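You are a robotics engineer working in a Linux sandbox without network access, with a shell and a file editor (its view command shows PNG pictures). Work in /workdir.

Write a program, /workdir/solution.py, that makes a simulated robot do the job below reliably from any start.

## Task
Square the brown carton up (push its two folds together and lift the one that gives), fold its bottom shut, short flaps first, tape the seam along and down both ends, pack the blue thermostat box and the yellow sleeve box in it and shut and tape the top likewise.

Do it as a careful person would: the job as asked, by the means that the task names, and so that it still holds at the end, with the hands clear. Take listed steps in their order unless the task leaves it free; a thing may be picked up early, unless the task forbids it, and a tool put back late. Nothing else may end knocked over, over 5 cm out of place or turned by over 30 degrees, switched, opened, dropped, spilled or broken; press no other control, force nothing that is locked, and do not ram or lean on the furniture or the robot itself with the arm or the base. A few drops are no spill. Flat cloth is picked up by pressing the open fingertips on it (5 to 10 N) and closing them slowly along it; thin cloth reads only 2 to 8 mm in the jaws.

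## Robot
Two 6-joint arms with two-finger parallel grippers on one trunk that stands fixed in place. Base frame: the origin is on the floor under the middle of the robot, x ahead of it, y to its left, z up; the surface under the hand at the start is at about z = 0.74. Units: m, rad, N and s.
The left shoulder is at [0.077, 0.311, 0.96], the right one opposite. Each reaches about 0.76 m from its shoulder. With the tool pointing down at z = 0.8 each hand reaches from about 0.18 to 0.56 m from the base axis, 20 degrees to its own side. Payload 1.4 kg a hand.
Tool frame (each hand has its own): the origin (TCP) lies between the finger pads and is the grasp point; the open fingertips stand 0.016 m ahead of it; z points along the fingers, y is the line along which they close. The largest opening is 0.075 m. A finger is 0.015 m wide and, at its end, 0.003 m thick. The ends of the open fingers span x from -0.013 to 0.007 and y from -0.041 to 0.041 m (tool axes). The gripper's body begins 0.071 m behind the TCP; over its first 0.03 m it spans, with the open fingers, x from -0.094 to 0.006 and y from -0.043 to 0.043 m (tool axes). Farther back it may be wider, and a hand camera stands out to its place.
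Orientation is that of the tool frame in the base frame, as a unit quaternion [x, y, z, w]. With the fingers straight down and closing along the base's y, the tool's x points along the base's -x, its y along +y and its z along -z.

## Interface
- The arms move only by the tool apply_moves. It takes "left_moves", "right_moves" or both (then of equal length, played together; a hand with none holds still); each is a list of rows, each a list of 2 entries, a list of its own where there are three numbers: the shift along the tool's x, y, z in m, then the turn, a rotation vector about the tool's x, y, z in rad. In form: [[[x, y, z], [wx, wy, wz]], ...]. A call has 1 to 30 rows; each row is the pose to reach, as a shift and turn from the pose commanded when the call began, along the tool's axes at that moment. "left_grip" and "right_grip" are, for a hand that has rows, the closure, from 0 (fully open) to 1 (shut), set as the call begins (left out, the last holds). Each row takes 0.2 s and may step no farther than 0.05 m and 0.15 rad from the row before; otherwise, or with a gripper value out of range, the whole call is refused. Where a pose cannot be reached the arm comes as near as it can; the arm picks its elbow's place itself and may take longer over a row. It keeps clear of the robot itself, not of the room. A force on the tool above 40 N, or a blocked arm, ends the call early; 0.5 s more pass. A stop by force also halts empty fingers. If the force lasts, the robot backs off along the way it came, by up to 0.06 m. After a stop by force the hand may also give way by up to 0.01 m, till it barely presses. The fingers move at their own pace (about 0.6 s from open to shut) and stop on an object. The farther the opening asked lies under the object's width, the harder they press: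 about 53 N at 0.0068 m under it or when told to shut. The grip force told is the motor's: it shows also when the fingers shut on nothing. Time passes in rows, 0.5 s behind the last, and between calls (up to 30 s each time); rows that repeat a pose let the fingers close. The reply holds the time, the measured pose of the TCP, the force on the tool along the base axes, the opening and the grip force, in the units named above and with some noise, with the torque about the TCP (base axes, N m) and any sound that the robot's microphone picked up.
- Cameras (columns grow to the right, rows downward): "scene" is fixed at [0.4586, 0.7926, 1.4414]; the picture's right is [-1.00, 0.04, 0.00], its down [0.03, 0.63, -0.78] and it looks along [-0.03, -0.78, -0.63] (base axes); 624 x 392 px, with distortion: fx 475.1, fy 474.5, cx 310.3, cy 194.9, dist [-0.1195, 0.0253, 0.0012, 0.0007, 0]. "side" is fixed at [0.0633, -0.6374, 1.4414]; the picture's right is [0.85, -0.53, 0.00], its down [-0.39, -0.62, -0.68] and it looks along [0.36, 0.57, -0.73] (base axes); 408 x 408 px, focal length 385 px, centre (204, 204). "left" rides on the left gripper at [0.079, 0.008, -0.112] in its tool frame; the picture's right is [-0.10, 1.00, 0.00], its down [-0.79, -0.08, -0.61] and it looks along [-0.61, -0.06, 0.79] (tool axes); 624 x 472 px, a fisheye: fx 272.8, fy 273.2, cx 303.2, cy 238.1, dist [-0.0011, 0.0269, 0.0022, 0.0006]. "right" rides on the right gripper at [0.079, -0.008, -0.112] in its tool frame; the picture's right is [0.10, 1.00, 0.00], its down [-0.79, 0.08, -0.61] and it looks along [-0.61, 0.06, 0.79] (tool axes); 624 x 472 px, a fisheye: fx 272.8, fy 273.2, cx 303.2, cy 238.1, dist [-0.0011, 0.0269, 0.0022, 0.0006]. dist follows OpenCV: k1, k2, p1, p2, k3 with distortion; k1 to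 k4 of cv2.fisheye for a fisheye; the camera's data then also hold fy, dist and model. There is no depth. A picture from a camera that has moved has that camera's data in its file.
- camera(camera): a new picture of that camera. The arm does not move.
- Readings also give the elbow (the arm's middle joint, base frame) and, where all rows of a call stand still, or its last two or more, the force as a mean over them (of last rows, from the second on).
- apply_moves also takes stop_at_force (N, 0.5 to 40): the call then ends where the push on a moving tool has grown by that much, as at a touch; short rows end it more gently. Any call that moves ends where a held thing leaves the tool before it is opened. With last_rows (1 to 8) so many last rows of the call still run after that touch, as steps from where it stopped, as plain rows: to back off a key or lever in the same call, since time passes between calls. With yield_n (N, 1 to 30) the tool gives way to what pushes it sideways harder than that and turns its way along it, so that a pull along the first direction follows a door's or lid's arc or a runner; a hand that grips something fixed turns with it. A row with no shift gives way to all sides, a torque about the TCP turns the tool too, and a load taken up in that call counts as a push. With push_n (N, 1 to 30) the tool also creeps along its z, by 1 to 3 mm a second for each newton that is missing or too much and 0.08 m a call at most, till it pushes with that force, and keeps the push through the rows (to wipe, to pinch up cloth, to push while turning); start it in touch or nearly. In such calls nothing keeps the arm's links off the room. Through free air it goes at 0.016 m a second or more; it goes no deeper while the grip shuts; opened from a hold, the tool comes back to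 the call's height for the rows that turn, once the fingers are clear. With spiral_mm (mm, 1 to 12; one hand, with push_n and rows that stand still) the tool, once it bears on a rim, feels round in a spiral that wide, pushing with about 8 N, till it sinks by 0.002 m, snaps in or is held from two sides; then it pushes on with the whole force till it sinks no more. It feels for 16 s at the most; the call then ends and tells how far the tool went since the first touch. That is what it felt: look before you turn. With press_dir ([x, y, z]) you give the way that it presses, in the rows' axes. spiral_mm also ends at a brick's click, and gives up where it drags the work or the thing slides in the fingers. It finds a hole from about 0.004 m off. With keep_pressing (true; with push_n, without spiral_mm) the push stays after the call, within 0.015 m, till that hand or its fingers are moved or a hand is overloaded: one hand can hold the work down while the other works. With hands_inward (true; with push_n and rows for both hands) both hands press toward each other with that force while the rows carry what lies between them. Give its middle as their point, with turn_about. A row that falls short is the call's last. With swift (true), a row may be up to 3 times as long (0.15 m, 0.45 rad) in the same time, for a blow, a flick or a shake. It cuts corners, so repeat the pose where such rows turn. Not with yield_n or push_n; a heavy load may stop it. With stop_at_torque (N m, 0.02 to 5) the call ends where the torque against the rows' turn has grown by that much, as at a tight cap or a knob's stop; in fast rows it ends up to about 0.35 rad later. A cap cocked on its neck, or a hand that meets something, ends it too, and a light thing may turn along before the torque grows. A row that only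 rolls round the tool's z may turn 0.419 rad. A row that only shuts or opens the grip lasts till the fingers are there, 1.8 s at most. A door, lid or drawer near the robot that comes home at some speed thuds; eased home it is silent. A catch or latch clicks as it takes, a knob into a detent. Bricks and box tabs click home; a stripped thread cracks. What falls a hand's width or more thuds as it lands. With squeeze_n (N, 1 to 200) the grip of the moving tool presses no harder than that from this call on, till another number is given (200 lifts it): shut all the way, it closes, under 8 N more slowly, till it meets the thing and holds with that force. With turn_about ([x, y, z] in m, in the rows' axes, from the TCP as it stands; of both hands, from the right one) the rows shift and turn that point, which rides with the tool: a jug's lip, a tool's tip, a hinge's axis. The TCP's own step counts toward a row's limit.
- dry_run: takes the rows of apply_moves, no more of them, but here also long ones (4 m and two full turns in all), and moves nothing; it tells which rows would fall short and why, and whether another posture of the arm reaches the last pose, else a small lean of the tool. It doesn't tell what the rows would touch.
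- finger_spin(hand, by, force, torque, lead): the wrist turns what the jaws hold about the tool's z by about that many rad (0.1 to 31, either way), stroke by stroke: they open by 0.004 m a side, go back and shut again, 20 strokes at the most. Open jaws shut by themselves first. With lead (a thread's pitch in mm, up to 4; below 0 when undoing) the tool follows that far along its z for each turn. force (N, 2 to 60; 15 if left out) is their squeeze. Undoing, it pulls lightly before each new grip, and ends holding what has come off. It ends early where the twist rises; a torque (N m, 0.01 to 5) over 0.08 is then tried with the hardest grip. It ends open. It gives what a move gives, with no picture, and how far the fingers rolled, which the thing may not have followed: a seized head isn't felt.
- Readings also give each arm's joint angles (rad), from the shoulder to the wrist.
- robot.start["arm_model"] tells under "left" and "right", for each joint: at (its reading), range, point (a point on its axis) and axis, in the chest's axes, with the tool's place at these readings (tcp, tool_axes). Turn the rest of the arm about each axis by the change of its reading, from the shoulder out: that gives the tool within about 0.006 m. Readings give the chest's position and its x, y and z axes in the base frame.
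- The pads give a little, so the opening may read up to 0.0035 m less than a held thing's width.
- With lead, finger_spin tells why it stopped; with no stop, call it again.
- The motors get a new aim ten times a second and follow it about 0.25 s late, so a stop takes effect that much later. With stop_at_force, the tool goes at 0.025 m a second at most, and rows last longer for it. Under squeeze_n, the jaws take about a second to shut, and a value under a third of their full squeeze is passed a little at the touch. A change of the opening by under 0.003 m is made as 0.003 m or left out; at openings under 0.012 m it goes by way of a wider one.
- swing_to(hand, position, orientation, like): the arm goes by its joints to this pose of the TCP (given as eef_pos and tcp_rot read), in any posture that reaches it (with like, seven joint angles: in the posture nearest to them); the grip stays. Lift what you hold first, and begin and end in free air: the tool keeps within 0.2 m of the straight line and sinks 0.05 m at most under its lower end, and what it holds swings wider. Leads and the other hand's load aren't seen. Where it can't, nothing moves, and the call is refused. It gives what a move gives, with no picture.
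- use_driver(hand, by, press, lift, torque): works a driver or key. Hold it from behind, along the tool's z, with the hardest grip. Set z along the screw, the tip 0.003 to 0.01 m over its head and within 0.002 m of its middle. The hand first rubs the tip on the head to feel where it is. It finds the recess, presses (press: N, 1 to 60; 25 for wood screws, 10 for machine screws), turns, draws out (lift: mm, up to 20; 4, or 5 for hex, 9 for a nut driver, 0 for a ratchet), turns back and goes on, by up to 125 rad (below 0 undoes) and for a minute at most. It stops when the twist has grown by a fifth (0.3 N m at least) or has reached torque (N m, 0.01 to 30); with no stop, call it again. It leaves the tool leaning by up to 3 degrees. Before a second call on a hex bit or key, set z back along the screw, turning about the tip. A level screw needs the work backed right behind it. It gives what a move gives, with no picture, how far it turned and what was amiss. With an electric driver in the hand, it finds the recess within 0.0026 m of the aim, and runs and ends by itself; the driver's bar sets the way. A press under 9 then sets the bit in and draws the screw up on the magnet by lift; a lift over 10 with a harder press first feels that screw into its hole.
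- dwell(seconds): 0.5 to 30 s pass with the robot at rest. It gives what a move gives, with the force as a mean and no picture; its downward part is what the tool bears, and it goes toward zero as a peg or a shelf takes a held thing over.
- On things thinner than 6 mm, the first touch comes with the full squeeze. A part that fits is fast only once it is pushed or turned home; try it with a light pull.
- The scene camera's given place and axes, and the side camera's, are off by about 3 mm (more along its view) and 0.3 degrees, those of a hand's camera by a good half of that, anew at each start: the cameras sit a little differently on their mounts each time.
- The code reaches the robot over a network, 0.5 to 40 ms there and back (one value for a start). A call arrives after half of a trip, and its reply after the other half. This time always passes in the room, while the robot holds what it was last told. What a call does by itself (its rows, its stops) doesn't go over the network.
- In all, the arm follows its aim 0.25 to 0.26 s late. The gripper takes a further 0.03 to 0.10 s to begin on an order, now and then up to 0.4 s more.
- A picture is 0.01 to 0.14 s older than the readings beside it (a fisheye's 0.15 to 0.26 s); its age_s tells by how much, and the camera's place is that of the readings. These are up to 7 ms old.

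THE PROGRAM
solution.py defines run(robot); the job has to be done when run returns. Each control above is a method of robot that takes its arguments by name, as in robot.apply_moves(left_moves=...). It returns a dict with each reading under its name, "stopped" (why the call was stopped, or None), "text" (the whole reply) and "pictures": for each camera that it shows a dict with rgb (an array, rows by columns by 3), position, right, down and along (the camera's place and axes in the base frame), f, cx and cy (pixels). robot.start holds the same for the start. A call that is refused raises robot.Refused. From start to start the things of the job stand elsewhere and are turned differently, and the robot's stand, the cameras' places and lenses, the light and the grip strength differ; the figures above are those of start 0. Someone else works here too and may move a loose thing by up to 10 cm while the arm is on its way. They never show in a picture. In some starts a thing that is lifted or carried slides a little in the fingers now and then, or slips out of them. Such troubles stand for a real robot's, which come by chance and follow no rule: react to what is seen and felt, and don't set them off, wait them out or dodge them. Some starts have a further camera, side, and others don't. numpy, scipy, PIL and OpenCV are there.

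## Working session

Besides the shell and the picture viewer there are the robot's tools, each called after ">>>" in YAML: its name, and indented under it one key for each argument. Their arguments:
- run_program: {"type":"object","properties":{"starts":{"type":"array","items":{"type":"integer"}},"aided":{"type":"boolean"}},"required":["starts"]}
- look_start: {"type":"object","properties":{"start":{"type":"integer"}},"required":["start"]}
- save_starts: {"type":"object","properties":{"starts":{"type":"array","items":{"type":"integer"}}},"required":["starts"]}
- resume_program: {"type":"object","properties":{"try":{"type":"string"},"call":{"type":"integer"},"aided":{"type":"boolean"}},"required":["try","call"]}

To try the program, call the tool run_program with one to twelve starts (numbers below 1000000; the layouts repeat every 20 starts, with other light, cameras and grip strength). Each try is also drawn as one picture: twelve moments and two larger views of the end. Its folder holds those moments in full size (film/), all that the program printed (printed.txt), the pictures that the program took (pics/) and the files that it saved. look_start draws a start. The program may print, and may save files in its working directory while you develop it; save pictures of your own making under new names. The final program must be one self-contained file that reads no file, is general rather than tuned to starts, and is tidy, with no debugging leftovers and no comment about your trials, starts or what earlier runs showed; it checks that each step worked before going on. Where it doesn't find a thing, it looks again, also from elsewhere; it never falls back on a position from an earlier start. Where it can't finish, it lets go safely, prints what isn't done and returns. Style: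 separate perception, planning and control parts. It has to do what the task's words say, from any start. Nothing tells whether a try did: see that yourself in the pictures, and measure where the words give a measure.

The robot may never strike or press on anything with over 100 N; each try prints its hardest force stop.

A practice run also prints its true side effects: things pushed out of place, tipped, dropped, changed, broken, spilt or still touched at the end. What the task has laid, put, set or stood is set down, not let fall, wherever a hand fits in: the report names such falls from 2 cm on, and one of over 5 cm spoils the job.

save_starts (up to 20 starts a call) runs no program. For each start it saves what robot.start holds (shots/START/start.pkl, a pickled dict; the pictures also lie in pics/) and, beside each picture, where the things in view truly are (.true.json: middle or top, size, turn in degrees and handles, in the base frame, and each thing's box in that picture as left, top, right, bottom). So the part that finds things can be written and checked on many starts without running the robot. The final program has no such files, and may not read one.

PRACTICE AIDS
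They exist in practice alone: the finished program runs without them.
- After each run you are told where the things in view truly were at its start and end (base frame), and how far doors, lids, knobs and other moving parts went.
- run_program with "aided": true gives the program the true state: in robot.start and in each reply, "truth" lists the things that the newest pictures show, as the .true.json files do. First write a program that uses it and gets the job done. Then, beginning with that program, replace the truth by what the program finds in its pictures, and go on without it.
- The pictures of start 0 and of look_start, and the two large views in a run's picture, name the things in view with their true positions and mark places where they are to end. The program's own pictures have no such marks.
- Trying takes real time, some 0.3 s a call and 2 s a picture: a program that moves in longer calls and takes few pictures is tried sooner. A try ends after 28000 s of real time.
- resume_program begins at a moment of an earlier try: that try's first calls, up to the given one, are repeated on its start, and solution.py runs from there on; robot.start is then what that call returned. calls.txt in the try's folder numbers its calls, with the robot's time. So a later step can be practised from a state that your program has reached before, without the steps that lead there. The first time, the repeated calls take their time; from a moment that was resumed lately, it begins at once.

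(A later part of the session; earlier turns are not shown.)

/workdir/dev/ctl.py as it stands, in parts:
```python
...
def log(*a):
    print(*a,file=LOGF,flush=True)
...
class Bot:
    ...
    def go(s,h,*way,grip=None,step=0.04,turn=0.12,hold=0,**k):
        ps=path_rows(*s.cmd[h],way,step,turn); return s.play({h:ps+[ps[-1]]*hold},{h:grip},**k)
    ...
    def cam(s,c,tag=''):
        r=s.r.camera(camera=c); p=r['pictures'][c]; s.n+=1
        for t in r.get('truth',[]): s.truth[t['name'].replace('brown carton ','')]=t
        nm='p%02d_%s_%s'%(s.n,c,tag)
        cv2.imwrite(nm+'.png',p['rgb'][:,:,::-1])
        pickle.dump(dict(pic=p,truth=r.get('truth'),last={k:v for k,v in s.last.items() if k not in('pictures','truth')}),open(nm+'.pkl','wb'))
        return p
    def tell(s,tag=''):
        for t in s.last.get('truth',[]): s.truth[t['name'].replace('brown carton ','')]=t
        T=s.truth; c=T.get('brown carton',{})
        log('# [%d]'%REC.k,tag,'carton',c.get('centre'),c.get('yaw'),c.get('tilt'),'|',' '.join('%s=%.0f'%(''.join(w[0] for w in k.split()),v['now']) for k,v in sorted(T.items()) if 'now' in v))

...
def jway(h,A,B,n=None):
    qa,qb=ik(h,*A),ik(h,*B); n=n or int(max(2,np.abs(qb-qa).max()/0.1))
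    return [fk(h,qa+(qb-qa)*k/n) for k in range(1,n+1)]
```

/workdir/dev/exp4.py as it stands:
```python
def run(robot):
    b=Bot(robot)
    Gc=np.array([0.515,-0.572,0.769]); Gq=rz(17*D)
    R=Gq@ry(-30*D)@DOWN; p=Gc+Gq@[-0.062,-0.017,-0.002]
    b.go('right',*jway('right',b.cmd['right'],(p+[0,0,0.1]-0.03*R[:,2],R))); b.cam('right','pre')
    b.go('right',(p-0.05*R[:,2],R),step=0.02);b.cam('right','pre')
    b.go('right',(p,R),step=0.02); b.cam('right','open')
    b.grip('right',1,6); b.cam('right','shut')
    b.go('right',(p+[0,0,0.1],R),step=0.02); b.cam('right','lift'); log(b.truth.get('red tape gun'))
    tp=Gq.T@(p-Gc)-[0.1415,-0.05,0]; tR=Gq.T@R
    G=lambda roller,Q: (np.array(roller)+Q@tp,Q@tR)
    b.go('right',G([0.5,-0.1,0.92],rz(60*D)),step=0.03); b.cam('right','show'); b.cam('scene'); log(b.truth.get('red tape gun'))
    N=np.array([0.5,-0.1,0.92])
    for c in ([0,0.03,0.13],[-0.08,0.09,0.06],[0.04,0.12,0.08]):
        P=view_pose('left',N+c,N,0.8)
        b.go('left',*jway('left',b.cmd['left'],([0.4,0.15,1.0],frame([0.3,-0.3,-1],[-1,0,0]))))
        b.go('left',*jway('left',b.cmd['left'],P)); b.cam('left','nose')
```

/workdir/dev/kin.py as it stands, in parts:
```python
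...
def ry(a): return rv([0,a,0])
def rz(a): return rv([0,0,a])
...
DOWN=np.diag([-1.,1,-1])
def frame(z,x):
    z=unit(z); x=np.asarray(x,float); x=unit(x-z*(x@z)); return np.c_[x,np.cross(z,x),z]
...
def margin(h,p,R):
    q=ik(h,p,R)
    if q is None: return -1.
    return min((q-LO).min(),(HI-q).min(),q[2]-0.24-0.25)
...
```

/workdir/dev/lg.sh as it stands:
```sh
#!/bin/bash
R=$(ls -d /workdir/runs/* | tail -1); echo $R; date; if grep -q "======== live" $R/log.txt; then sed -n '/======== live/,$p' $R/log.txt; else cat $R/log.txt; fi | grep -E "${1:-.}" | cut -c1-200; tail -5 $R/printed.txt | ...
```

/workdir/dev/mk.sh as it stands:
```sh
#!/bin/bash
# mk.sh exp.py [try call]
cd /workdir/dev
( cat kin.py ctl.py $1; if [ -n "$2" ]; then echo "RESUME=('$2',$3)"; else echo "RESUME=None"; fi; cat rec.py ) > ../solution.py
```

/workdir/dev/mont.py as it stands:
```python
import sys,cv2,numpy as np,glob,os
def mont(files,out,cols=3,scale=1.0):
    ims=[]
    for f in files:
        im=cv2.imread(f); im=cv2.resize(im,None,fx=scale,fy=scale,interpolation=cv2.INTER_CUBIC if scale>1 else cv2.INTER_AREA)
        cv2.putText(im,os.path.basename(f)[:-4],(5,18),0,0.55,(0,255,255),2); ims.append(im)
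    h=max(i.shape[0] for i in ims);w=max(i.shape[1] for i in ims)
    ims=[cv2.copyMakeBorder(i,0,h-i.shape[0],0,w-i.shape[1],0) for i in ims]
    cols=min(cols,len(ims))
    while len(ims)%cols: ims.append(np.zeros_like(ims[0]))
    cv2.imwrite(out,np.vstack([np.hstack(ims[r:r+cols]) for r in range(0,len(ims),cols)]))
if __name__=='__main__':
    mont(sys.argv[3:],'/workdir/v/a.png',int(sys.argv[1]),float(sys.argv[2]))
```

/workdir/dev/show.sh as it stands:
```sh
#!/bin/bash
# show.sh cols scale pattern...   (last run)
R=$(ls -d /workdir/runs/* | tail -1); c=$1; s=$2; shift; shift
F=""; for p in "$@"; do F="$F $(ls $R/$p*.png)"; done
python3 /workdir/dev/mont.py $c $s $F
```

```bash
cd /workdir/dev; ./lg.sh; ./show.sh 3 1 p01 p03 p05 p08 p09 p10
```

```text
/workdir/runs/006_start19
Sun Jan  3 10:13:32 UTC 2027
 r [1] t=4.6 p [ 0.4433 -0.6095  0.8927] err [-3.   1.3 -0.3] [ 0.1  0.4 -0.2] F [-7.2, 6.3, -0.7] w 0.0749
 r [3] t=6.1 p [ 0.4346 -0.6158  0.8116] err [-2.2 -2.1  1.3] [-0.2  0.3 -0.3] F [0.1, -0.3, 1.8] w 0.0749
 r [5] t=7.3 p [ 0.4595 -0.6064  0.7672] err [-1.2 -0.   0.2] [ 0.2 -0.1  0.2] F [-7.4, 5.2, 2.3] w 0.0749
 r [7] t=9.4 p [ 0.4619 -0.611   0.7681] err [ 1.2 -4.6  1.1] [-0.8 -0.5  0.1] F [-4.4, 3.4, 1.5] w 0.0218
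 r [9] t=11.0 p [ 0.4528 -0.6069  0.8587] err [-7.9 -0.5 -8.3] [-0.2  2.1 -0.3] F [-2.2, 3.4, -6.7] w 0.0218
{'name': 'red tape gun', 'centre': [0.502, -0.557, 0.857], 'size': [0.307, 0.125, 0.058], 'yaw': 19.0, 'tilt': 4, 'foot_top_z': [0.819, 0.896], 'handles': [[0.419, -0.604, 0.86]]}
 r [11] t=14.1 p [ 0.3672 -0.2637  0.9142] err [-2.5 -4.  -3.8] [-1.5  1.2 -0.2] F [3.2, -0.8, -5.3] w 0.0218
{'name': 'red tape gun', 'centre': [0.378, -0.208, 0.914], 'size': [0.307, 0.125, 0.058], 'yaw': 62.0, 'tilt': 3, 'foot_top_z': [0.876, 0.953], 'handles': [[0.349, -0.298, 0.918]]}
view 0.1875
 l [14] t=17.6 p [0.3985 0.1491 0.9984] err [-1.5 -0.9 -1.6] [ 0.5  0.3 -0.1] F [-2.8, 0.4, -2.4] w 0.0749
 l [15] t=24.2 p [ 0.4671 -0.035   0.9659] err [ 0.7 -0.9 -0.4] [-0.1  0.1  0.3] F [-8.2, 8.0, -3.9] w 0.0749
 l [16] t=27.1 p [ 0.4471 -0.1393  0.9474] err [-0.5  6.8 -1.4] [1.7 0.2 0.8] F [-6.3, 10.7, -3.0] w 0.0749
view 0.2
 l [18] t=33.8 p [0.4344 0.0949 0.9862] err [ 1.2 -0.2 -1.8] [ 0.1 -0.  -0.3] F [1.4, -1.3, -0.9] w 0.0749
 l [19] t=36.7 p [0.4003 0.1497 0.9981] err [ 0.3 -0.3 -1.9] [ 0.4  0.2 -0.4] F [4.3, -1.4, 2.7] w 0.0749
 l [20] t=40.0 p [ 0.5347 -0.0412  0.9122] err [-0.2  0.8 -0.4] [ 0.6 -0.3  0.1] F [-0.2, 0.7, 2.3] w 0.0749
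view 0.2
 l [22] t=43.5 p [0.4012 0.1478 0.9959] err [ 1.2 -2.2 -4.1] [0.  0.2 0.3] F [-0.2, -0.5, -3.5] w 0.0749
 l [23] t=50.0 p [ 0.4588 -0.0124  0.98  ] err [-0.8  2.  -0.1] [0.3 0.1 0.6] F [-0.8, 0.7, 1.4] w 0.0749
 l [24] t=52.5 p [ 0.4593 -0.0877  0.9804] err [-1.3  2.3 -0.1] [0.5 0.3 0.5] F [-7.4, 4.7, -1.2] w 0.0749
```

View /workdir/v/a.png

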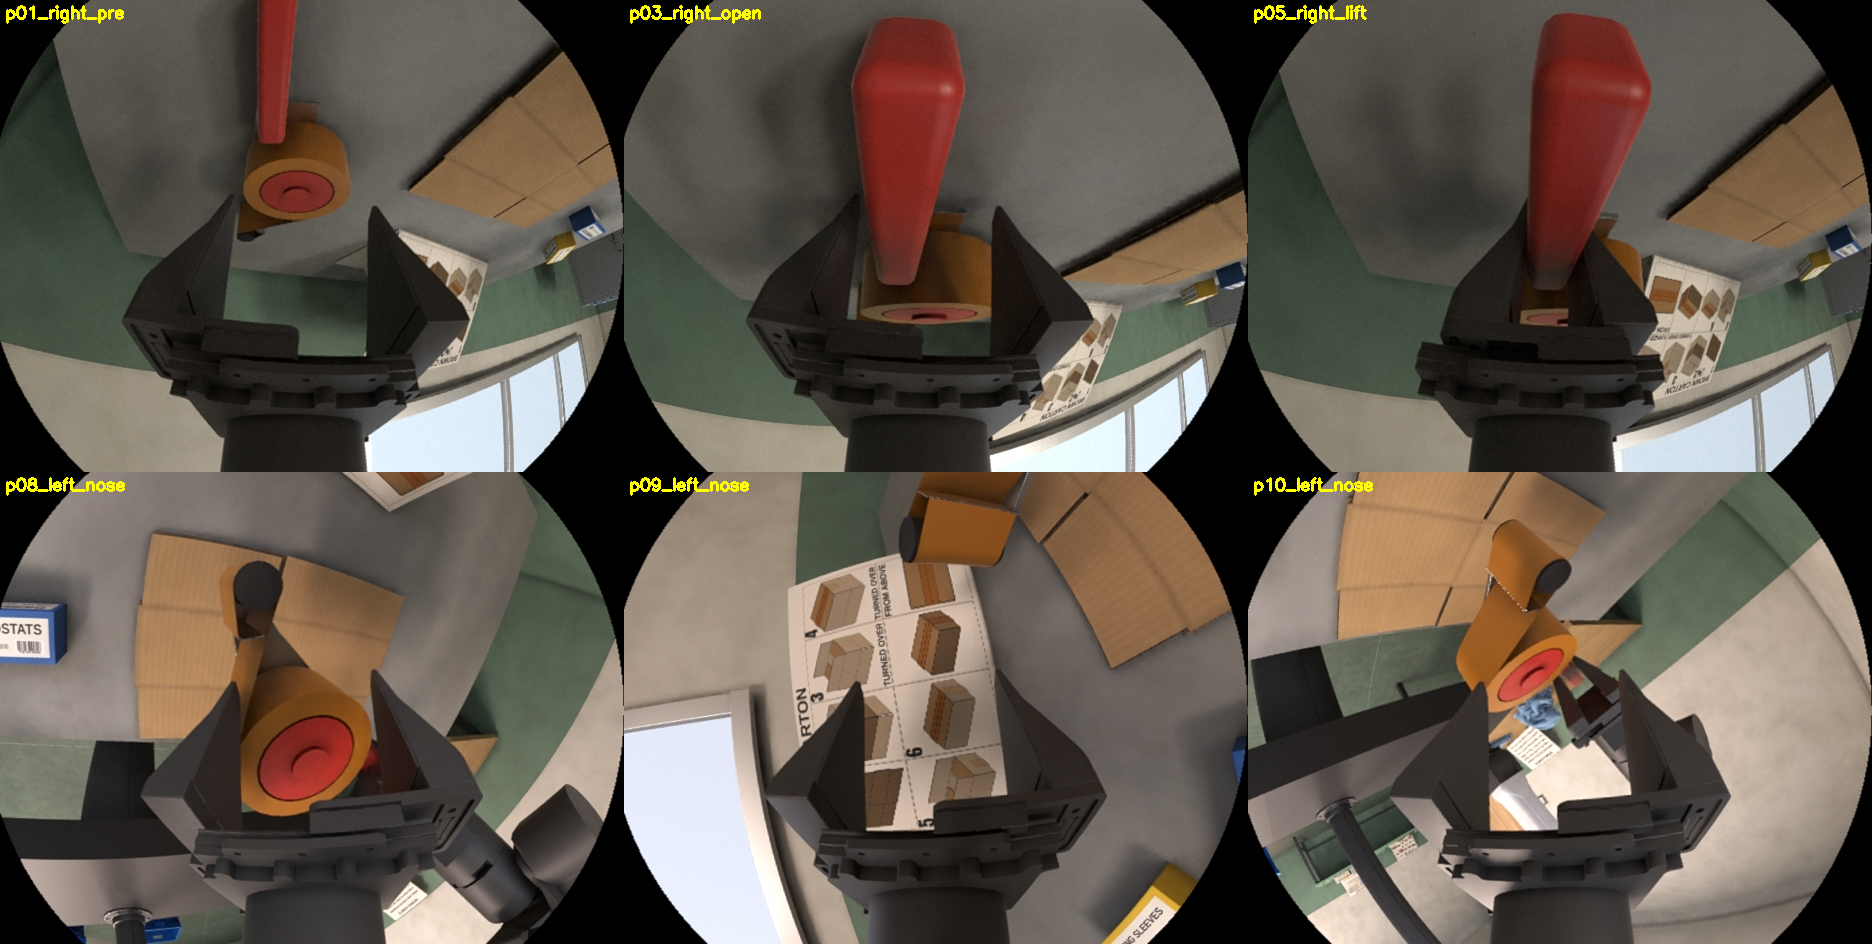

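```bash
cd /workdir/dev; python3 - <<'EOF'
s=open('exp4.py').read()
s=s[:s.index("    N=np.array")]
s+='''    def GQ(a,T=np.array([0,1.,0])):
        U=np.array([0,0,1.]); x=-(U*np.cos(a*D)+T*np.sin(a*D)); y=-T*np.cos(a*D)+U*np.sin(a*D); return np.c_[x,y,np.cross(x,y)]
    def gun():
        t=b.truth.get('red tape gun'); log('   gun',t['centre'],t['yaw'],t['tilt'],t['foot_top_z'],t['handles']) if t else 0
    b.go('right',G([0.45,-0.33,0.92],rz(20*D)),step=0.03)
    b.go('right',G([0.42,-0.35,0.82],GQ(10)),step=0.03,turn=0.1); b.cam('scene'); gun()
    RL=frame([0.1,-0.55,-1],[-1,0,0])
    b.go('left',*jway('left',b.cmd['left'],([0.40,-0.07,0.85],RL)),grip=1)
    b.go('left',([0.40,-0.07,0.755],RL),step=0.02); b.cam('left')
    b.go('right',G([0.42,-0.35,0.74],GQ(10)),step=0.02,stop_at_force=6); b.cam('scene'); gun(); b.cam('left')
    p0=b.cmd['right'][0]-GQ(10)@tp; log('roller',p0)
    for d in ([0,0,-0.008],[0,0.02,-0.008],[0,0.06,-0.008],[0,0.12,-0.008],[0,0.12,0.02],[0,0.12,0.05]):
        b.go('right',G(p0+d,GQ(10)),step=0.008); b.cam('side'); b.cam('scene'); gun(); b.tell(d)
'''
open('exp4.py','w').write(s)
EOF
./mk.sh exp4.py 006_start19 13; python3 mock.py 19
```

```text
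{'name': 'red tape gun', 'centre': [0.502, -0.557, 0.857], 'size': [0.307, 0.125, 0.058], 'yaw': 19.0, 'tilt': 4, 'foot_top_z': [0.819, 0.896], 'handles': [[0.419, -0.604, 0.86]]}
======== live from call 13
{'name': 'red tape gun', 'centre': [0.378, -0.208, 0.914], 'size': [0.307, 0.125, 0.058], 'yaw': 62.0, 'tilt': 3, 'foot_top_z': [0.876, 0.953], 'handles': [[0.349, -0.298, 0.918]]}
LOW MARGIN right -1.0523266113989975 [ 0.3601 -0.3548  0.9878] [ 0.1125 -0.5753  2.5883  0.3683  1.8941 -2.1346]
   gun [0.378, -0.208, 0.914] 62.0 3 [0.876, 0.953] [[0.349, -0.298, 0.918]]
LOW MARGIN right -0.8327828226339622 [ 0.422  -0.3472  1.0061] [-0.1981 -0.4297  2.7049 -0.1874  1.4854  2.8923]
   gun [0.378, -0.208, 0.914] 62.0 3 [0.876, 0.953] [[0.349, -0.298, 0.918]]
roller [ 0.42 -0.35  0.74]
LOW MARGIN right -0.8327828226339622 [ 0.422  -0.3472  0.9421] [-0.1981 -0.1562  2.868  -0.6241  1.4854  2.8923]
   gun [0.378, -0.208, 0.914] 62.0 3 [0.876, 0.953] [[0.349, -0.298, 0.918]]
LOW MARGIN right -0.8820116719425077 [ 0.422  -0.3405  0.9381] [-0.1652 -0.1369  2.8801 -0.6566  1.514   2.9086]
   gun [0.378, -0.208, 0.914] 62.0 3 [0.876, 0.953] [[0.349, -0.298, 0.918]]
LOW MARGIN right -0.9832467303350167 [ 0.422  -0.3192  0.9381] [-0.0578 -0.1481  2.8887 -0.6546  1.6075  2.9615]
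   gun [0.378, -0.208, 0.914] 62.0 3 [0.876, 0.953] [[0.349, -0.298, 0.918]]
LOW MARGIN right -1.0800723971284043 [ 0.422  -0.2797  0.9381] [ 0.1427 -0.143   2.8796 -0.6382  1.7815  3.062 ]
   gun [0.378, -0.208, 0.914] 62.0 3 [0.876, 0.953] [[0.349, -0.298, 0.918]]
LOW MARGIN right -1.0259027849330296 [ 0.422  -0.2272  0.9451] [ 0.3904 -0.127   2.8057 -0.5377  1.9931 -3.0854]
   gun [0.378, -0.208, 0.914] 62.0 3 [0.876, 0.953] [[0.349, -0.298, 0.918]]
LOW MARGIN right -1.0259027849330296 [ 0.422  -0.2272  0.9736] [ 0.3904 -0.2589  2.743  -0.3431  1.9931 -3.0854]
   gun [0.378, -0.208, 0.914] 62.0 3 [0.876, 0.953] [[0.349, -0.298, 0.918]]
```

```bash
cd /workdir/dev; python3 - <<'EOF'
s=open('exp4.py').read()
s=s.replace("T=np.array([0,1.,0])","T=np.array([-1,0.,0])")
s=s.replace("b.go('right',G([0.45,-0.33,0.92],rz(20*D)),step=0.03)\n    b.go('right',G([0.42,-0.35,0.82],GQ(10)),step=0.03,turn=0.1)","b.go('right',*jway('right',b.cmd['right'],G([0.49,-0.2,0.83],GQ(10))),step=0.03,turn=0.1)")
s=s.replace("[0.42,-0.35,0.74]","[0.49,-0.2,0.74]").replace("[0,0.02,-0.008],[0,0.06,-0.008],[0,0.12,-0.008],[0,0.12,0.02],[0,0.12,0.05]","[-0.02,0,-0.008],[-0.06,0,-0.008],[-0.12,0,-0.008],[-0.12,0,0.02],[-0.12,0,0.05]")
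s=s.replace("[0.1,-0.55,-1]","[0.1,-0.65,-1]").replace("b.cam('side'); b.cam('scene')","b.cam('side'); b.cam('left')")
open('exp4.py','w').write(s)
EOF
./mk.sh exp4.py 006_start19 13; python3 mock.py 19 | grep -v gun
```

```text
======== live from call 13
roller [ 0.49 -0.2   0.74]
```

>>> resume_program:
  try: "006_start19"
  call: 13
  aided: true

```text
start 19: the program ran to its end; ended at 43 s after 27 calls; force stops 0; side effects: carton left is still touched; tape gun is still touched; picture: runs/007_start19/film.png
truly, at the start (base frame, m): brown carton middle [0.4, -0.152, 0.742], turned -87.0 degrees; blue thermostat box middle [0.406, 0.105, 0.76], turned -89.0 degrees; brown carton inside top [0.356, -0.154, 0.818], turned -87.0 degrees; yellow sleeve box middle [0.52, 0.207, 0.76], turned -124.0 degrees; brown carton left bottom flap middle [0.314, -0.127, 0.748], turned to 0.0 degrees (shut 90.0, open 0.0); brown carton front bottom flap middle [0.312, -0.157, 0.742], turned to 0.0 degrees (shut 90.0, open 0.0); brown carton left wall middle [0.399, -0.122, 0.748], turned to 2.0 degrees (shut 90.0, open 0.0); brown carton back bottom flap middle [0.32, -0.306, 0.751], turned to 0.0 degrees (shut 90.0, open 0.0); brown carton left top flap middle [0.484, -0.118, 0.748], turned to 0.0 degrees (shut 90.0, open 0.0); brown carton back wall middle [0.408, -0.302, 0.751], turned to 178.0 degrees (shut 90.0, open 0.0); brown carton front top flap middle [0.489, -0.147, 0.742], turned to 0.0 degrees (shut 90.0, open 0.0); brown carton right bottom flap middle [0.325, -0.336, 0.744], turned to -0.0 degrees (shut 90.0, open 0.0); brown carton right wall middle [0.41, -0.332, 0.744], turned to 2.0 degrees (shut 90.0, open 0.0); brown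 carton back top flap middle [0.497, -0.297, 0.751], turned to 0.0 degrees (shut 90.0, open 0.0)
truly, at the end (base frame, m): brown carton middle [0.401, -0.154, 0.742], turned -87.0 degrees; blue thermostat box middle [0.406, 0.105, 0.76], turned -89.0 degrees; brown carton inside top [0.356, -0.156, 0.818], turned -87.0 degrees; yellow sleeve box middle [0.52, 0.207, 0.76], turned -124.0 degrees; brown carton left wall middle [0.399, -0.123, 0.748], turned to 2.0 degrees (shut 90.0, open 0.0); red tape gun middle [0.395, -0.208, 0.952], turned -34.0 degrees; brown carton left top flap middle [0.484, -0.119, 0.748], turned to 0.4 degrees (shut 90.0, open 0.0); brown carton left bottom flap middle [0.314, -0.128, 0.748], turned to 0.0 degrees (shut 90.0, open 0.0); brown carton front top flap middle [0.489, -0.149, 0.742], turned to 0.0 degrees (shut 90.0, open 0.0); brown carton front bottom flap middle [0.312, -0.158, 0.742], turned to 0.0 degrees (shut 90.0, open 0.0); brown carton back wall middle [0.408, -0.303, 0.751], turned to 178.0 degrees (shut 90.0, open 0.0); brown carton back top flap middle [0.497, -0.299, 0.751], turned to 0.5 degrees (shut 90.0, open 0.0); brown carton back bottom flap middle [0.32, -0.308, 0.751], turned to 0.0 degrees (shut 90.0, open 0.0); brown carton right wall middle [0.41, -0.334, 0.744], turned to 2.0 degrees (shut 90.0, open 0.0); brown carton right bottom flap middle [0.325, -0.338, 0.744], turned to -0.0 degrees (shut 90.0, open 0.0); leaflet middle [0.773, -0.123, 0.873], turned -98.0 degrees
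truly, parts that move: brown carton left bottom flap turns from 90 (shut) to 0 (open) degrees: 0 at the start, 0 to 0 on the way, 0 at the end; brown carton front bottom flap turns from 90 (shut) to 0 (open) degrees: 0 at the start, 0 to 0 on the way, 0 at the end; brown carton left wall turns from 90 (shut) to 0 (open) degrees: 2 at the start, 2 to 2 on the way, 2 at the end; brown carton back bottom flap turns from 90 (shut) to 0 (open) degrees: 0 at the start, 0 to 0 on the way, 0 at the end; brown carton left top flap turns from 90 (shut) to 0 (open) degrees: 0 at the start, 0 to 0.4 on the way, 0.4 at the end; brown carton back wall turns from 90 (shut) to 0 (open) degrees: 178 at the start, 178 to 178 on the way, 178 at the end; brown carton front top flap turns from 90 (shut) to 0 (open) degrees: 0 at the start, 0 to 0 on the way, 0 at the end; brown carton right bottom flap turns from 90 (shut) to 0 (open) degrees: -0 at the start, -0 to -0 on the way, -0 at the end
```

```bash
cd /workdir/dev; ./lg.sh | sed 's/ | .*//'; ./show.sh 3 1 p10 p11 p15 p19 p23 p22
```

```text
/workdir/runs/007_start19
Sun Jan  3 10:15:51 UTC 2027
======== live from call 13
{'name': 'red tape gun', 'centre': [0.378, -0.208, 0.914], 'size': [0.307, 0.125, 0.058], 'yaw': 62.0, 'tilt': 3, 'foot_top_z': [0.876, 0.953], 'handles': [[0.349, -0.298, 0.918]]}
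 r [14] t=20.8 p [ 0.4211 -0.2001  0.989 ] err [-2.5 -4.8 -9.9] [-2.9  1.4 -0.4] F [-2.0, 1.0, -3.9] w 0.0218
 r [15] t=24.1 p [ 0.4846 -0.2007  1.0257] err [ -2.6  -2.7 -10.4] [-3.2  0.8  0.3] F [-4.4, 2.4, -4.9] w 0.0218
   gun [0.514, -0.209, 0.969] -43.0 83 [0.807, 1.132] [[0.486, -0.199, 1.059]]
 l [17] t=29.4 p [ 0.4    -0.0699  0.8512] err [0.  0.1 1.2] [ 0.4 -0.4 -0.1] F [-4.9, 3.7, 0.7] w 0.0
 l [18] t=31.0 p [ 0.4022 -0.0713  0.7591] err [ 2.2 -1.3  4.1] [-0.2 -0.  -0.1] F [-3.1, 3.3, 6.9] w 0.0
 r [20] t=34.5 p [ 0.4847 -0.1999  0.9667] err [-2.5 -1.9 20.6] [-2.1  1.6 -0.1] F [-2.7, 1.5, -1.5] w 0.0218
   TEXT ["stopped in row 4 (right hand): the force on the tool changed by as much as was asked; the commanded pose now lies on the row's line, as far along as
   gun [0.513, -0.207, 0.911] -41.0 84 [0.75, 1.072] [[0.486, -0.199, 1.002]]
roller [ 0.4875 -0.2019  0.7606]
 r [23] t=35.5 p [ 0.4848 -0.1987  0.9663] err [0.1 1.2 7.6] [ 1.3  1.2 -0.4] F [1.0, 0.3, 4.4] w 0.0218
   gun [0.514, -0.203, 0.911] -18.0 88 [0.75, 1.071] [[0.486, -0.2, 1.002]]
# [25] [0, 0, -0.008] carton [0.401, -0.153, 0.742] -87.0 0
 r [26] t=36.6 p [ 0.4675 -0.1996  0.9666] err [2.8 0.3 7.9] [ 1.9 -0.4 -0.2] F [6.2, -2.5, 4.4] w 0.0218
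   gun [0.499, -0.203, 0.912] -9.0 88 [0.75, 1.073] [[0.468, -0.201, 1.002]]
# [28] [-0.02, 0, -0.008] carton [0.401, -0.153, 0.742] -87.0 0
 r [29] t=38.2 p [ 0.4296 -0.198   0.9666] err [4.9 1.9 7.9] [ 2.5 -0.6 -0.3] F [5.7, -2.8, 1.8] w 0.0218
   gun [0.461, -0.2, 0.912] -4.0 89 [0.751, 1.073] [[0.43, -0.2, 1.002]]
# [31] [-0.06, 0, -0.008] carton [0.401, -0.153, 0.742] -87.0 0
 r [32] t=40.4 p [ 0.3676 -0.1971  0.9658] err [2.9 2.8 7.1] [ 2.4 -0.3 -0.6] F [5.0, -1.1, 2.4] w 0.0218
   gun [0.398, -0.199, 0.912] -4.0 89 [0.751, 1.073] [[0.368, -0.199, 1.002]]
# [34] [-0.12, 0, -0.008] carton [0.401, -0.154, 0.742] -87.0 0
 r [35] t=41.7 p [ 0.3651 -0.2011  0.9779] err [ 0.4 -1.2 -8.8] [-2.   0.5  0.4] F [0.9, -0.1, -7.0] w 0.0218
   gun [0.395, -0.208, 0.923] -34.0 85 [0.761, 1.085] [[0.366, -0.2, 1.013]]
# [37] [-0.12, 0, 0.02] carton [0.401, -0.154, 0.742] -87.0 0
 r [38] t=43.1 p [ 0.3647 -0.2003  1.0072] err [ 0.  -0.4 -9.5] [-2.2  0.2  0.5] F [-0.4, 0.0, -6.0] w 0.0218
   gun [0.395, -0.208, 0.952] -34.0 85 [0.79, 1.114] [[0.365, -0.2, 1.042]]
# [40] [-0.12, 0, 0.05] carton [0.401, -0.154, 0.742] -87.0 0
```

View /workdir/v/a.png

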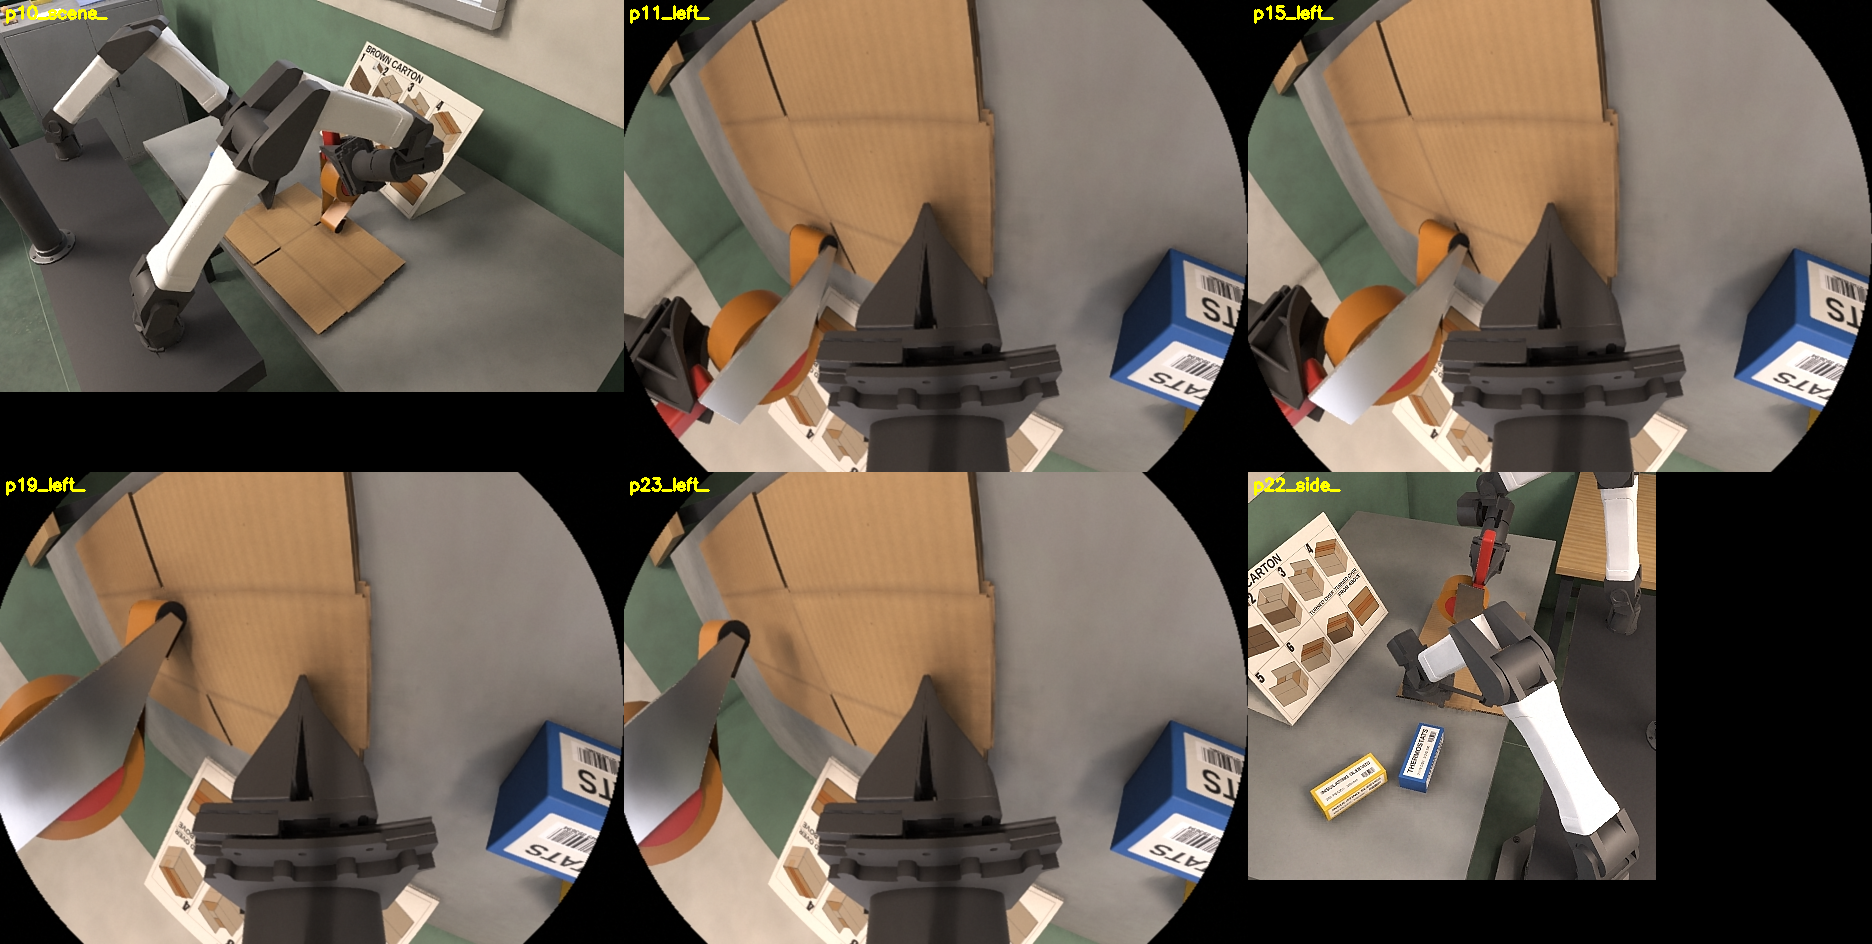

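```bash
cd /workdir/dev; python3 - <<'EOF'
s=open('exp4.py').read()
s=s[:s.index("    for d in ([0,0,-0.008]")]
s+='''    for a,dz in ((10,-0.025),(45,-0.02),(70,-0.02),(-10,-0.02)):
        y=-0.02 if a<60 else -0.07
        b.go('right',G(p0+[0.01,y,0.03],GQ(a)),step=0.02)
        b.go('right',G(p0+[0.01,y,dz],GQ(a)),step=0.008,hold=5); gun()
        b.go('right',G(p0+[-0.04,y,dz],GQ(a)),step=0.008); gun()
        b.go('right',G(p0+[-0.04,y,0.03],GQ(a)),step=0.008); b.cam('left',str(a))
'''
open('exp4.py','w').write(s)
EOF
./mk.sh exp4.py 006_start19 13; python3 mock.py 19 | grep -v gun
```

```text
======== live from call 13
roller [ 0.49 -0.2   0.74]
LOW MARGIN right -1.0 [ 0.5306 -0.2243  0.9529] [-0.1895  1.0631  0.8273  1.5665  0.5538  1.2045]
LOW MARGIN right -1.0 [ 0.5678 -0.218   0.9575] None
LOW MARGIN right -1.0 [ 0.5607 -0.218   0.9147] None
LOW MARGIN right -0.21611633901779093 [ 0.5178 -0.218   0.9218] [-0.1785  1.115   0.8692  1.6097  0.5793  1.2457]
```

```bash
cd /workdir/dev; sed -i 's/,(-10,-0.02))/)/' exp4.py; ./mk.sh exp4.py 006_start19 13; python3 mock.py 19 | grep -v gun
```

```text
======== live from call 13
roller [ 0.49 -0.2   0.74]
```

>>> resume_program:
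  try: "006_start19"
  call: 13
  aided: true

```text
start 19: the program ran to its end; ended at 59 s after 24 calls; force stops 0; side effects: carton left is still touched; tape gun is still touched; picture: runs/008_start19/film.png
truly, at the start (base frame, m): brown carton middle [0.4, -0.152, 0.742], turned -87.0 degrees; blue thermostat box middle [0.406, 0.105, 0.76], turned -89.0 degrees; brown carton inside top [0.356, -0.154, 0.818], turned -87.0 degrees; yellow sleeve box middle [0.52, 0.207, 0.76], turned -124.0 degrees; brown carton left bottom flap middle [0.314, -0.127, 0.748], turned to 0.0 degrees (shut 90.0, open 0.0); brown carton front bottom flap middle [0.312, -0.157, 0.742], turned to 0.0 degrees (shut 90.0, open 0.0); brown carton left wall middle [0.399, -0.122, 0.748], turned to 2.0 degrees (shut 90.0, open 0.0); brown carton back bottom flap middle [0.32, -0.306, 0.751], turned to 0.0 degrees (shut 90.0, open 0.0); brown carton left top flap middle [0.484, -0.118, 0.748], turned to 0.0 degrees (shut 90.0, open 0.0); brown carton back wall middle [0.408, -0.302, 0.751], turned to 178.0 degrees (shut 90.0, open 0.0); brown carton front top flap middle [0.489, -0.147, 0.742], turned to 0.0 degrees (shut 90.0, open 0.0); brown carton right bottom flap middle [0.325, -0.336, 0.744], turned to -0.0 degrees (shut 90.0, open 0.0); brown carton right wall middle [0.41, -0.332, 0.744], turned to 2.0 degrees (shut 90.0, open 0.0); brown carton back top flap middle [0.497, -0.297, 0.751], turned to 0.0 degrees (shut 90.0, open 0.0)
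truly, at the end (base frame, m): brown carton middle [0.401, -0.154, 0.742], turned -87.0 degrees; blue thermostat box middle [0.406, 0.105, 0.76], turned -89.0 degrees; brown carton inside top [0.356, -0.156, 0.818], turned -87.0 degrees; yellow sleeve box middle [0.52, 0.207, 0.76], turned -124.0 degrees; brown carton left wall middle [0.399, -0.124, 0.748], turned to 2.0 degrees (shut 90.0, open 0.0); red tape gun middle [0.333, -0.272, 0.883], turned -2.0 degrees; brown carton left top flap middle [0.484, -0.12, 0.748], turned to 0.0 degrees (shut 90.0, open 0.0); brown carton left bottom flap middle [0.314, -0.128, 0.748], turned to 0.0 degrees (shut 90.0, open 0.0); brown carton front top flap middle [0.49, -0.149, 0.742], turned to 0.0 degrees (shut 90.0, open 0.0); brown carton front bottom flap middle [0.312, -0.159, 0.742], turned to 0.0 degrees (shut 90.0, open 0.0); brown carton back bottom flap middle [0.32, -0.308, 0.751], turned to 0.0 degrees (shut 90.0, open 0.0); brown carton right bottom flap middle [0.325, -0.338, 0.744], turned to -0.0 degrees (shut 90.0, open 0.0); brown carton back wall middle [0.408, -0.304, 0.751], turned to 178.0 degrees (shut 90.0, open 0.0); brown carton back top flap middle [0.497, -0.299, 0.751], turned to 0.5 degrees (shut 90.0, open 0.0); leaflet middle [0.773, -0.123, 0.873], turned -98.0 degrees
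truly, parts that move: brown carton left bottom flap turns from 90 (shut) to 0 (open) degrees: 0 at the start, 0 to 0 on the way, 0 at the end; brown carton front bottom flap turns from 90 (shut) to 0 (open) degrees: 0 at the start, 0 to 0 on the way, 0 at the end; brown carton left wall turns from 90 (shut) to 0 (open) degrees: 2 at the start, 2 to 2 on the way, 2 at the end; brown carton back bottom flap turns from 90 (shut) to 0 (open) degrees: 0 at the start, 0 to 0 on the way, 0 at the end; brown carton left top flap turns from 90 (shut) to 0 (open) degrees: 0 at the start, 0 to 0 on the way, 0 at the end; brown carton back wall turns from 90 (shut) to 0 (open) degrees: 178 at the start, 178 to 178 on the way, 178 at the end; brown carton front top flap turns from 90 (shut) to 0 (open) degrees: 0 at the start, 0 to 0 on the way, 0 at the end; brown carton right bottom flap turns from 90 (shut) to 0 (open) degrees: -0 at the start, -0 to -0 on the way, -0 at the end
```

```bash
cd /workdir/dev; ./lg.sh | grep -v gun | tail -12; ./show.sh 3 1 p12 p13 p14
```

```text
 r [23] t=35.6 p [ 0.4943 -0.2221  0.9878] err [-0.7 -1.6 -9. ] [-2.9  0.4  0.2] F [-9.6, 4.8, -4.6] w 0.0218
 r [24] t=38.5 p [ 0.4955 -0.2175  0.9625] err [ 0.5  3.  20.7] [ 4.3  0.4 -1.1] F [-0.5, -0.3, 11.6] w 0.0218
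 r [25] t=40.5 p [ 0.4525 -0.2175  0.9633] err [ 7.5  3.  21.5] [ 5.5 -3.3 -1. ] F [5.2, -3.3, 9.5] w 0.0218
 r [26] t=42.4 p [ 0.445  -0.2214  0.9872] err [ 0.  -0.9 -9.6] [-2.1  0.1  0.4] F [-0.1, 0.5, -7.6] w 0.0218
 r [28] t=44.2 p [ 0.376  -0.2219  0.9462] err [ -1.3  -1.4 -11.7] [-3.   2.9 -0.7] F [5.1, -4.8, -6.6] w 0.0218
 r [29] t=47.2 p [ 0.3817 -0.2208  0.9173] err [ 4.4 -0.3  9.4] [ 0.8 -7.3  2. ] F [-0.8, 1.4, 6.5] w 0.0218
 r [30] t=49.1 p [ 0.3345 -0.2215  0.9137] err [ 7.2 -1.   5.8] [ 0.1 -8.5  1.7] F [4.0, -1.8, 1.8] w 0.0218
 r [31] t=51.0 p [ 0.3262 -0.2225  0.9462] err [ -1.1  -2.  -11.7] [-1.8  1.8 -0.1] F [-1.4, 2.3, -5.8] w 0.0218
 r [33] t=52.6 p [ 0.3142 -0.2726  0.8811] err [ -3.7  -2.1 -10.2] [-2.9  2.3  1.4] F [-1.8, 2.0, -2.2] w 0.0218
 r [34] t=55.6 p [ 0.3265 -0.2745  0.8435] err [ 8.6 -4.   2.2] [-0.6 -7.4 -0.4] F [0.1, 0.0, 3.7] w 0.0218
 r [35] t=57.5 p [ 0.2783 -0.2754  0.8377] err [10.4 -4.9 -3.6] [-2.  -6.2 -1.1] F [1.3, 2.8, 2.6] w 0.0218
 r [36] t=59.4 p [ 0.2658 -0.272   0.8816] err [-2.1 -1.5 -9.7] [-1.4  0.3  1.7] F [-0.3, -1.8, -7.5] w 0.0218
```

View /workdir/v/a.png

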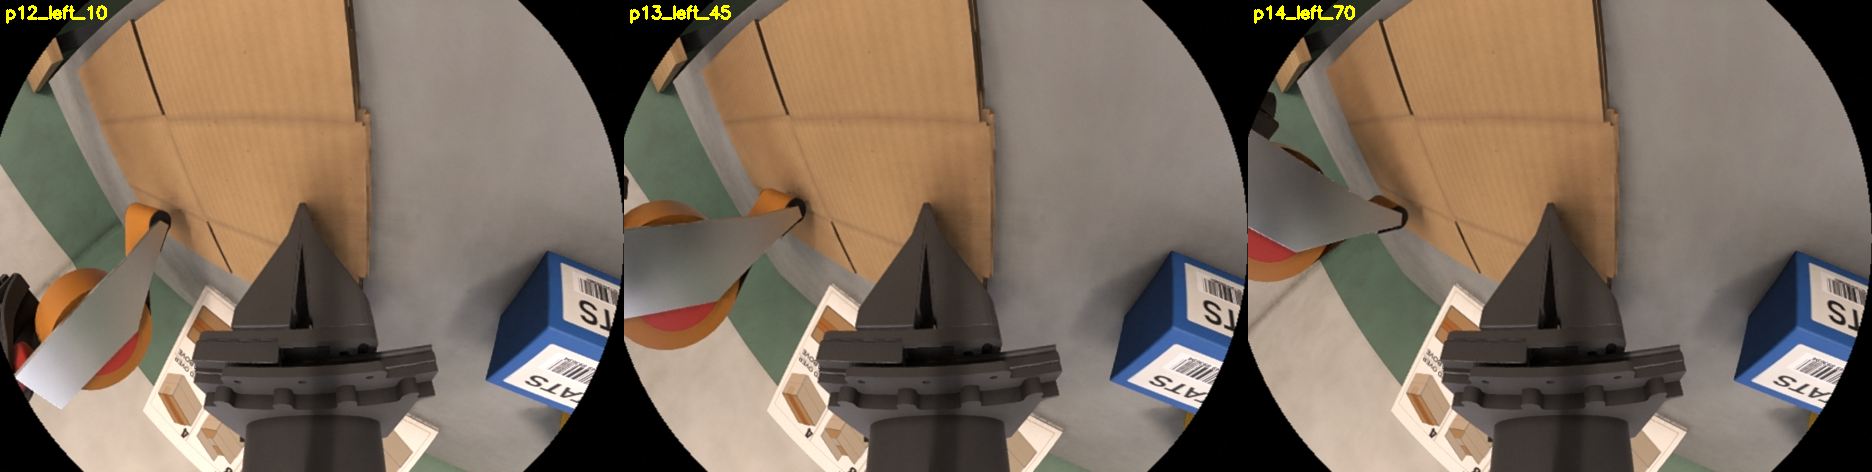

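```bash
cd /workdir/dev
cat > t.py <<'EOF'
exec(open('kin.py').read())
U=np.array([0,0,1.])
def GQ(a,T):
    x=-(U*np.cos(a*D)+T*np.sin(a*D)); y=-T*np.cos(a*D)+U*np.sin(a*D); return np.c_[x,y,np.cross(x,y)]
tp=np.array([-0.2035,0.033,0])
res=[]
for t in (15,30,45):
  tR=ry(-t*D)@DOWN
  for cx in (0.33,0.38,0.43):
    for az in range(90,271,15):
      best=[]
      for cy in (-0.2,-0.15,-0.1,-0.05,0,0.05):
        T=np.array([np.cos(az*D),np.sin(az*D),0]); m=9
        for rim in (0.916,0.841):
          for s,h,a in [(-.135,-.06,-30),(-.117,.012,-25),(0,.012,20),(.117,.012,55),(.117,-.06,55),(.117,-.06,20)]:
            Q=GQ(a,T); m=min(m,margin('right',np.array([cx,cy,rim+h])+T*s+Q@tp,Q@tR))
        best.append(m)
      if max(best)>-0.1: print(t,cx,az,np.round(best,2))
EOF
python3 t.py
```

```text
(no output)
```

```bash
cd /workdir/dev; cat > t.py <<'EOF'
exec(open('kin.py').read())
U=np.array([0,0,1.])
def GQ(a,T):
    x=-(U*np.cos(a*D)+T*np.sin(a*D)); y=-T*np.cos(a*D)+U*np.sin(a*D); return np.c_[x,y,np.cross(x,y)]
tp=np.array([-0.2035,0.033,0])
for flip in (0,1):
 for t in (-15,0,15,30,45,60):
  tR=ry(-t*D)@DOWN@rz(np.pi*flip); res=[]
  for cx in (0.33,0.38,0.43):
    for az in range(0,360,15):
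      for cy in (-0.3,-0.25,-0.2,-0.15,-0.1,-0.05,0,0.05):
        T=np.array([np.cos(az*D),np.sin(az*D),0]); m=[]
        for rim in (0.916,0.841):
          for s,h,a in [(-.135,-.06,-20),(-.117,.012,-20),(0,.012,20),(.117,.012,50),(.117,-.06,50),(.117,-.06,20)]:
            Q=GQ(a,T); m.append(margin('right',np.array([cx,cy,rim+h])+T*s+Q@tp,Q@tR))
        res.append((min(m),cx,cy,az,np.round(m,2)))
  res.sort(key=lambda r:-r[0])
  for r in res[:2]: print(flip,t,*r[1:])
EOF
python3 t.py
```

```text
0 -15 0.43 -0.1 105 [-0.65 -0.66 -0.65 -0.07 -0.07 -0.55 -0.65 -0.66 -0.65 -0.07 -0.18 -0.55]
0 -15 0.38 0 120 [-0.65 -0.67 -0.65 -0.08 -0.08 -0.56 -0.65 -0.67 -0.65 -0.08 -0.13 -0.56]
0 0 0.33 -0.15 120 [-0.73 -0.73 -0.73 -0.21 -0.21 -0.73 -0.73 -0.73 -0.73 -0.21 -0.31 -0.73]
0 0 0.33 0 135 [-0.73 -0.73 -0.73 -0.21 -0.21 -0.73 -0.73 -0.73 -0.73 -0.21 -0.21 -0.73]
0 15 0.33 -0.25 150 [ 0.02 -0.18  0.24 -0.23 -0.06  0.13  0.22  0.1   0.24 -0.06 -0.07 -0.01]
0 15 0.43 -0.15 150 [-0.56 -0.59 -0.44 -0.23 -0.23 -0.6  -0.56 -0.59 -0.44 -0.23 -0.43 -0.6 ]
0 30 0.33 -0.3 135 [-0.07 -0.32  0.19 -0.23  0.01 -0.44  0.2   0.01  0.19  0.01  0.01 -0.44]
0 30 0.33 -0.25 150 [-0.22 -0.56  0.35 -0.42 -0.09  0.02  0.07 -0.12  0.35 -0.07  0.15  0.02]
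0 45 0.33 -0.3 75 [-0.27 -0.33 -0.49 -0.6  -0.3  -0.11 -0.27 -0.33 -0.49 -0.29 -0.05 -0.11]
0 45 0.33 -0.25 90 [-0.26 -0.31 -0.64 -0.49 -0.2  -0.21 -0.26 -0.31 -0.64 -0.19  0.05 -0.21]
0 60 0.33 -0.2 105 [-0.2  -0.24 -0.69 -0.75 -0.4  -0.26 -0.2  -0.24 -0.69 -0.39 -0.14 -0.26]
0 60 0.33 -0.3 90 [-0.09 -0.12 -0.78 -0.61 -0.32 -0.28 -0.09 -0.12 -0.78 -0.31 -0.06 -0.28]
1 -15 0.43 0.05 135 [0.28 0.52 0.59 0.56 0.31 0.3  0.04 0.25 0.27 0.3  0.07 0.01]
1 -15 0.38 0.05 135 [ 0.19  0.47  0.59  0.54  0.28  0.26 -0.09  0.16  0.23  0.27  0.04 -0.05]
1 0 0.43 0.05 135 [0.8  0.91 1.05 0.87 0.68 0.81 0.55 0.77 0.78 0.67 0.44 0.51]
1 0 0.38 0.05 135 [0.73 0.93 0.95 0.75 0.68 0.8  0.44 0.71 0.73 0.67 0.43 0.49]
1 15 0.43 0 135 [0.71 0.74 1.19 0.66 0.66 1.05 0.71 0.74 0.93 0.66 0.66 0.86]
1 15 0.43 0.05 135 [0.81 0.84 1.22 0.65 0.65 1.02 0.81 0.84 1.08 0.65 0.65 1.02]
1 30 0.38 0 135 [0.74 0.68 1.02 0.44 0.44 0.92 0.74 0.77 1.13 0.44 0.44 0.92]
1 30 0.38 -0.05 135 [0.66 0.62 1.02 0.44 0.44 0.95 0.66 0.68 0.99 0.44 0.44 0.9 ]
1 45 0.33 -0.1 135 [ 0.31 -0.02  0.56 -0.05  0.26  0.67  0.62  0.39  0.85  0.27  0.44  0.91]
1 45 0.38 -0.15 120 [ 0.4   0.09  0.56 -0.14  0.21  0.67  0.7   0.47  0.85  0.22  0.44  0.9 ]
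1 60 0.33 -0.3 0 [-0.76 -0.97 -1.   -1.   -1.   -1.   -0.51 -0.82 -0.61 -1.   -1.   -1.  ]
1 60 0.33 -0.25 0 [-0.7  -0.87 -1.   -1.   -1.   -1.   -0.7  -0.86 -0.72 -1.   -1.   -1.  ]
```

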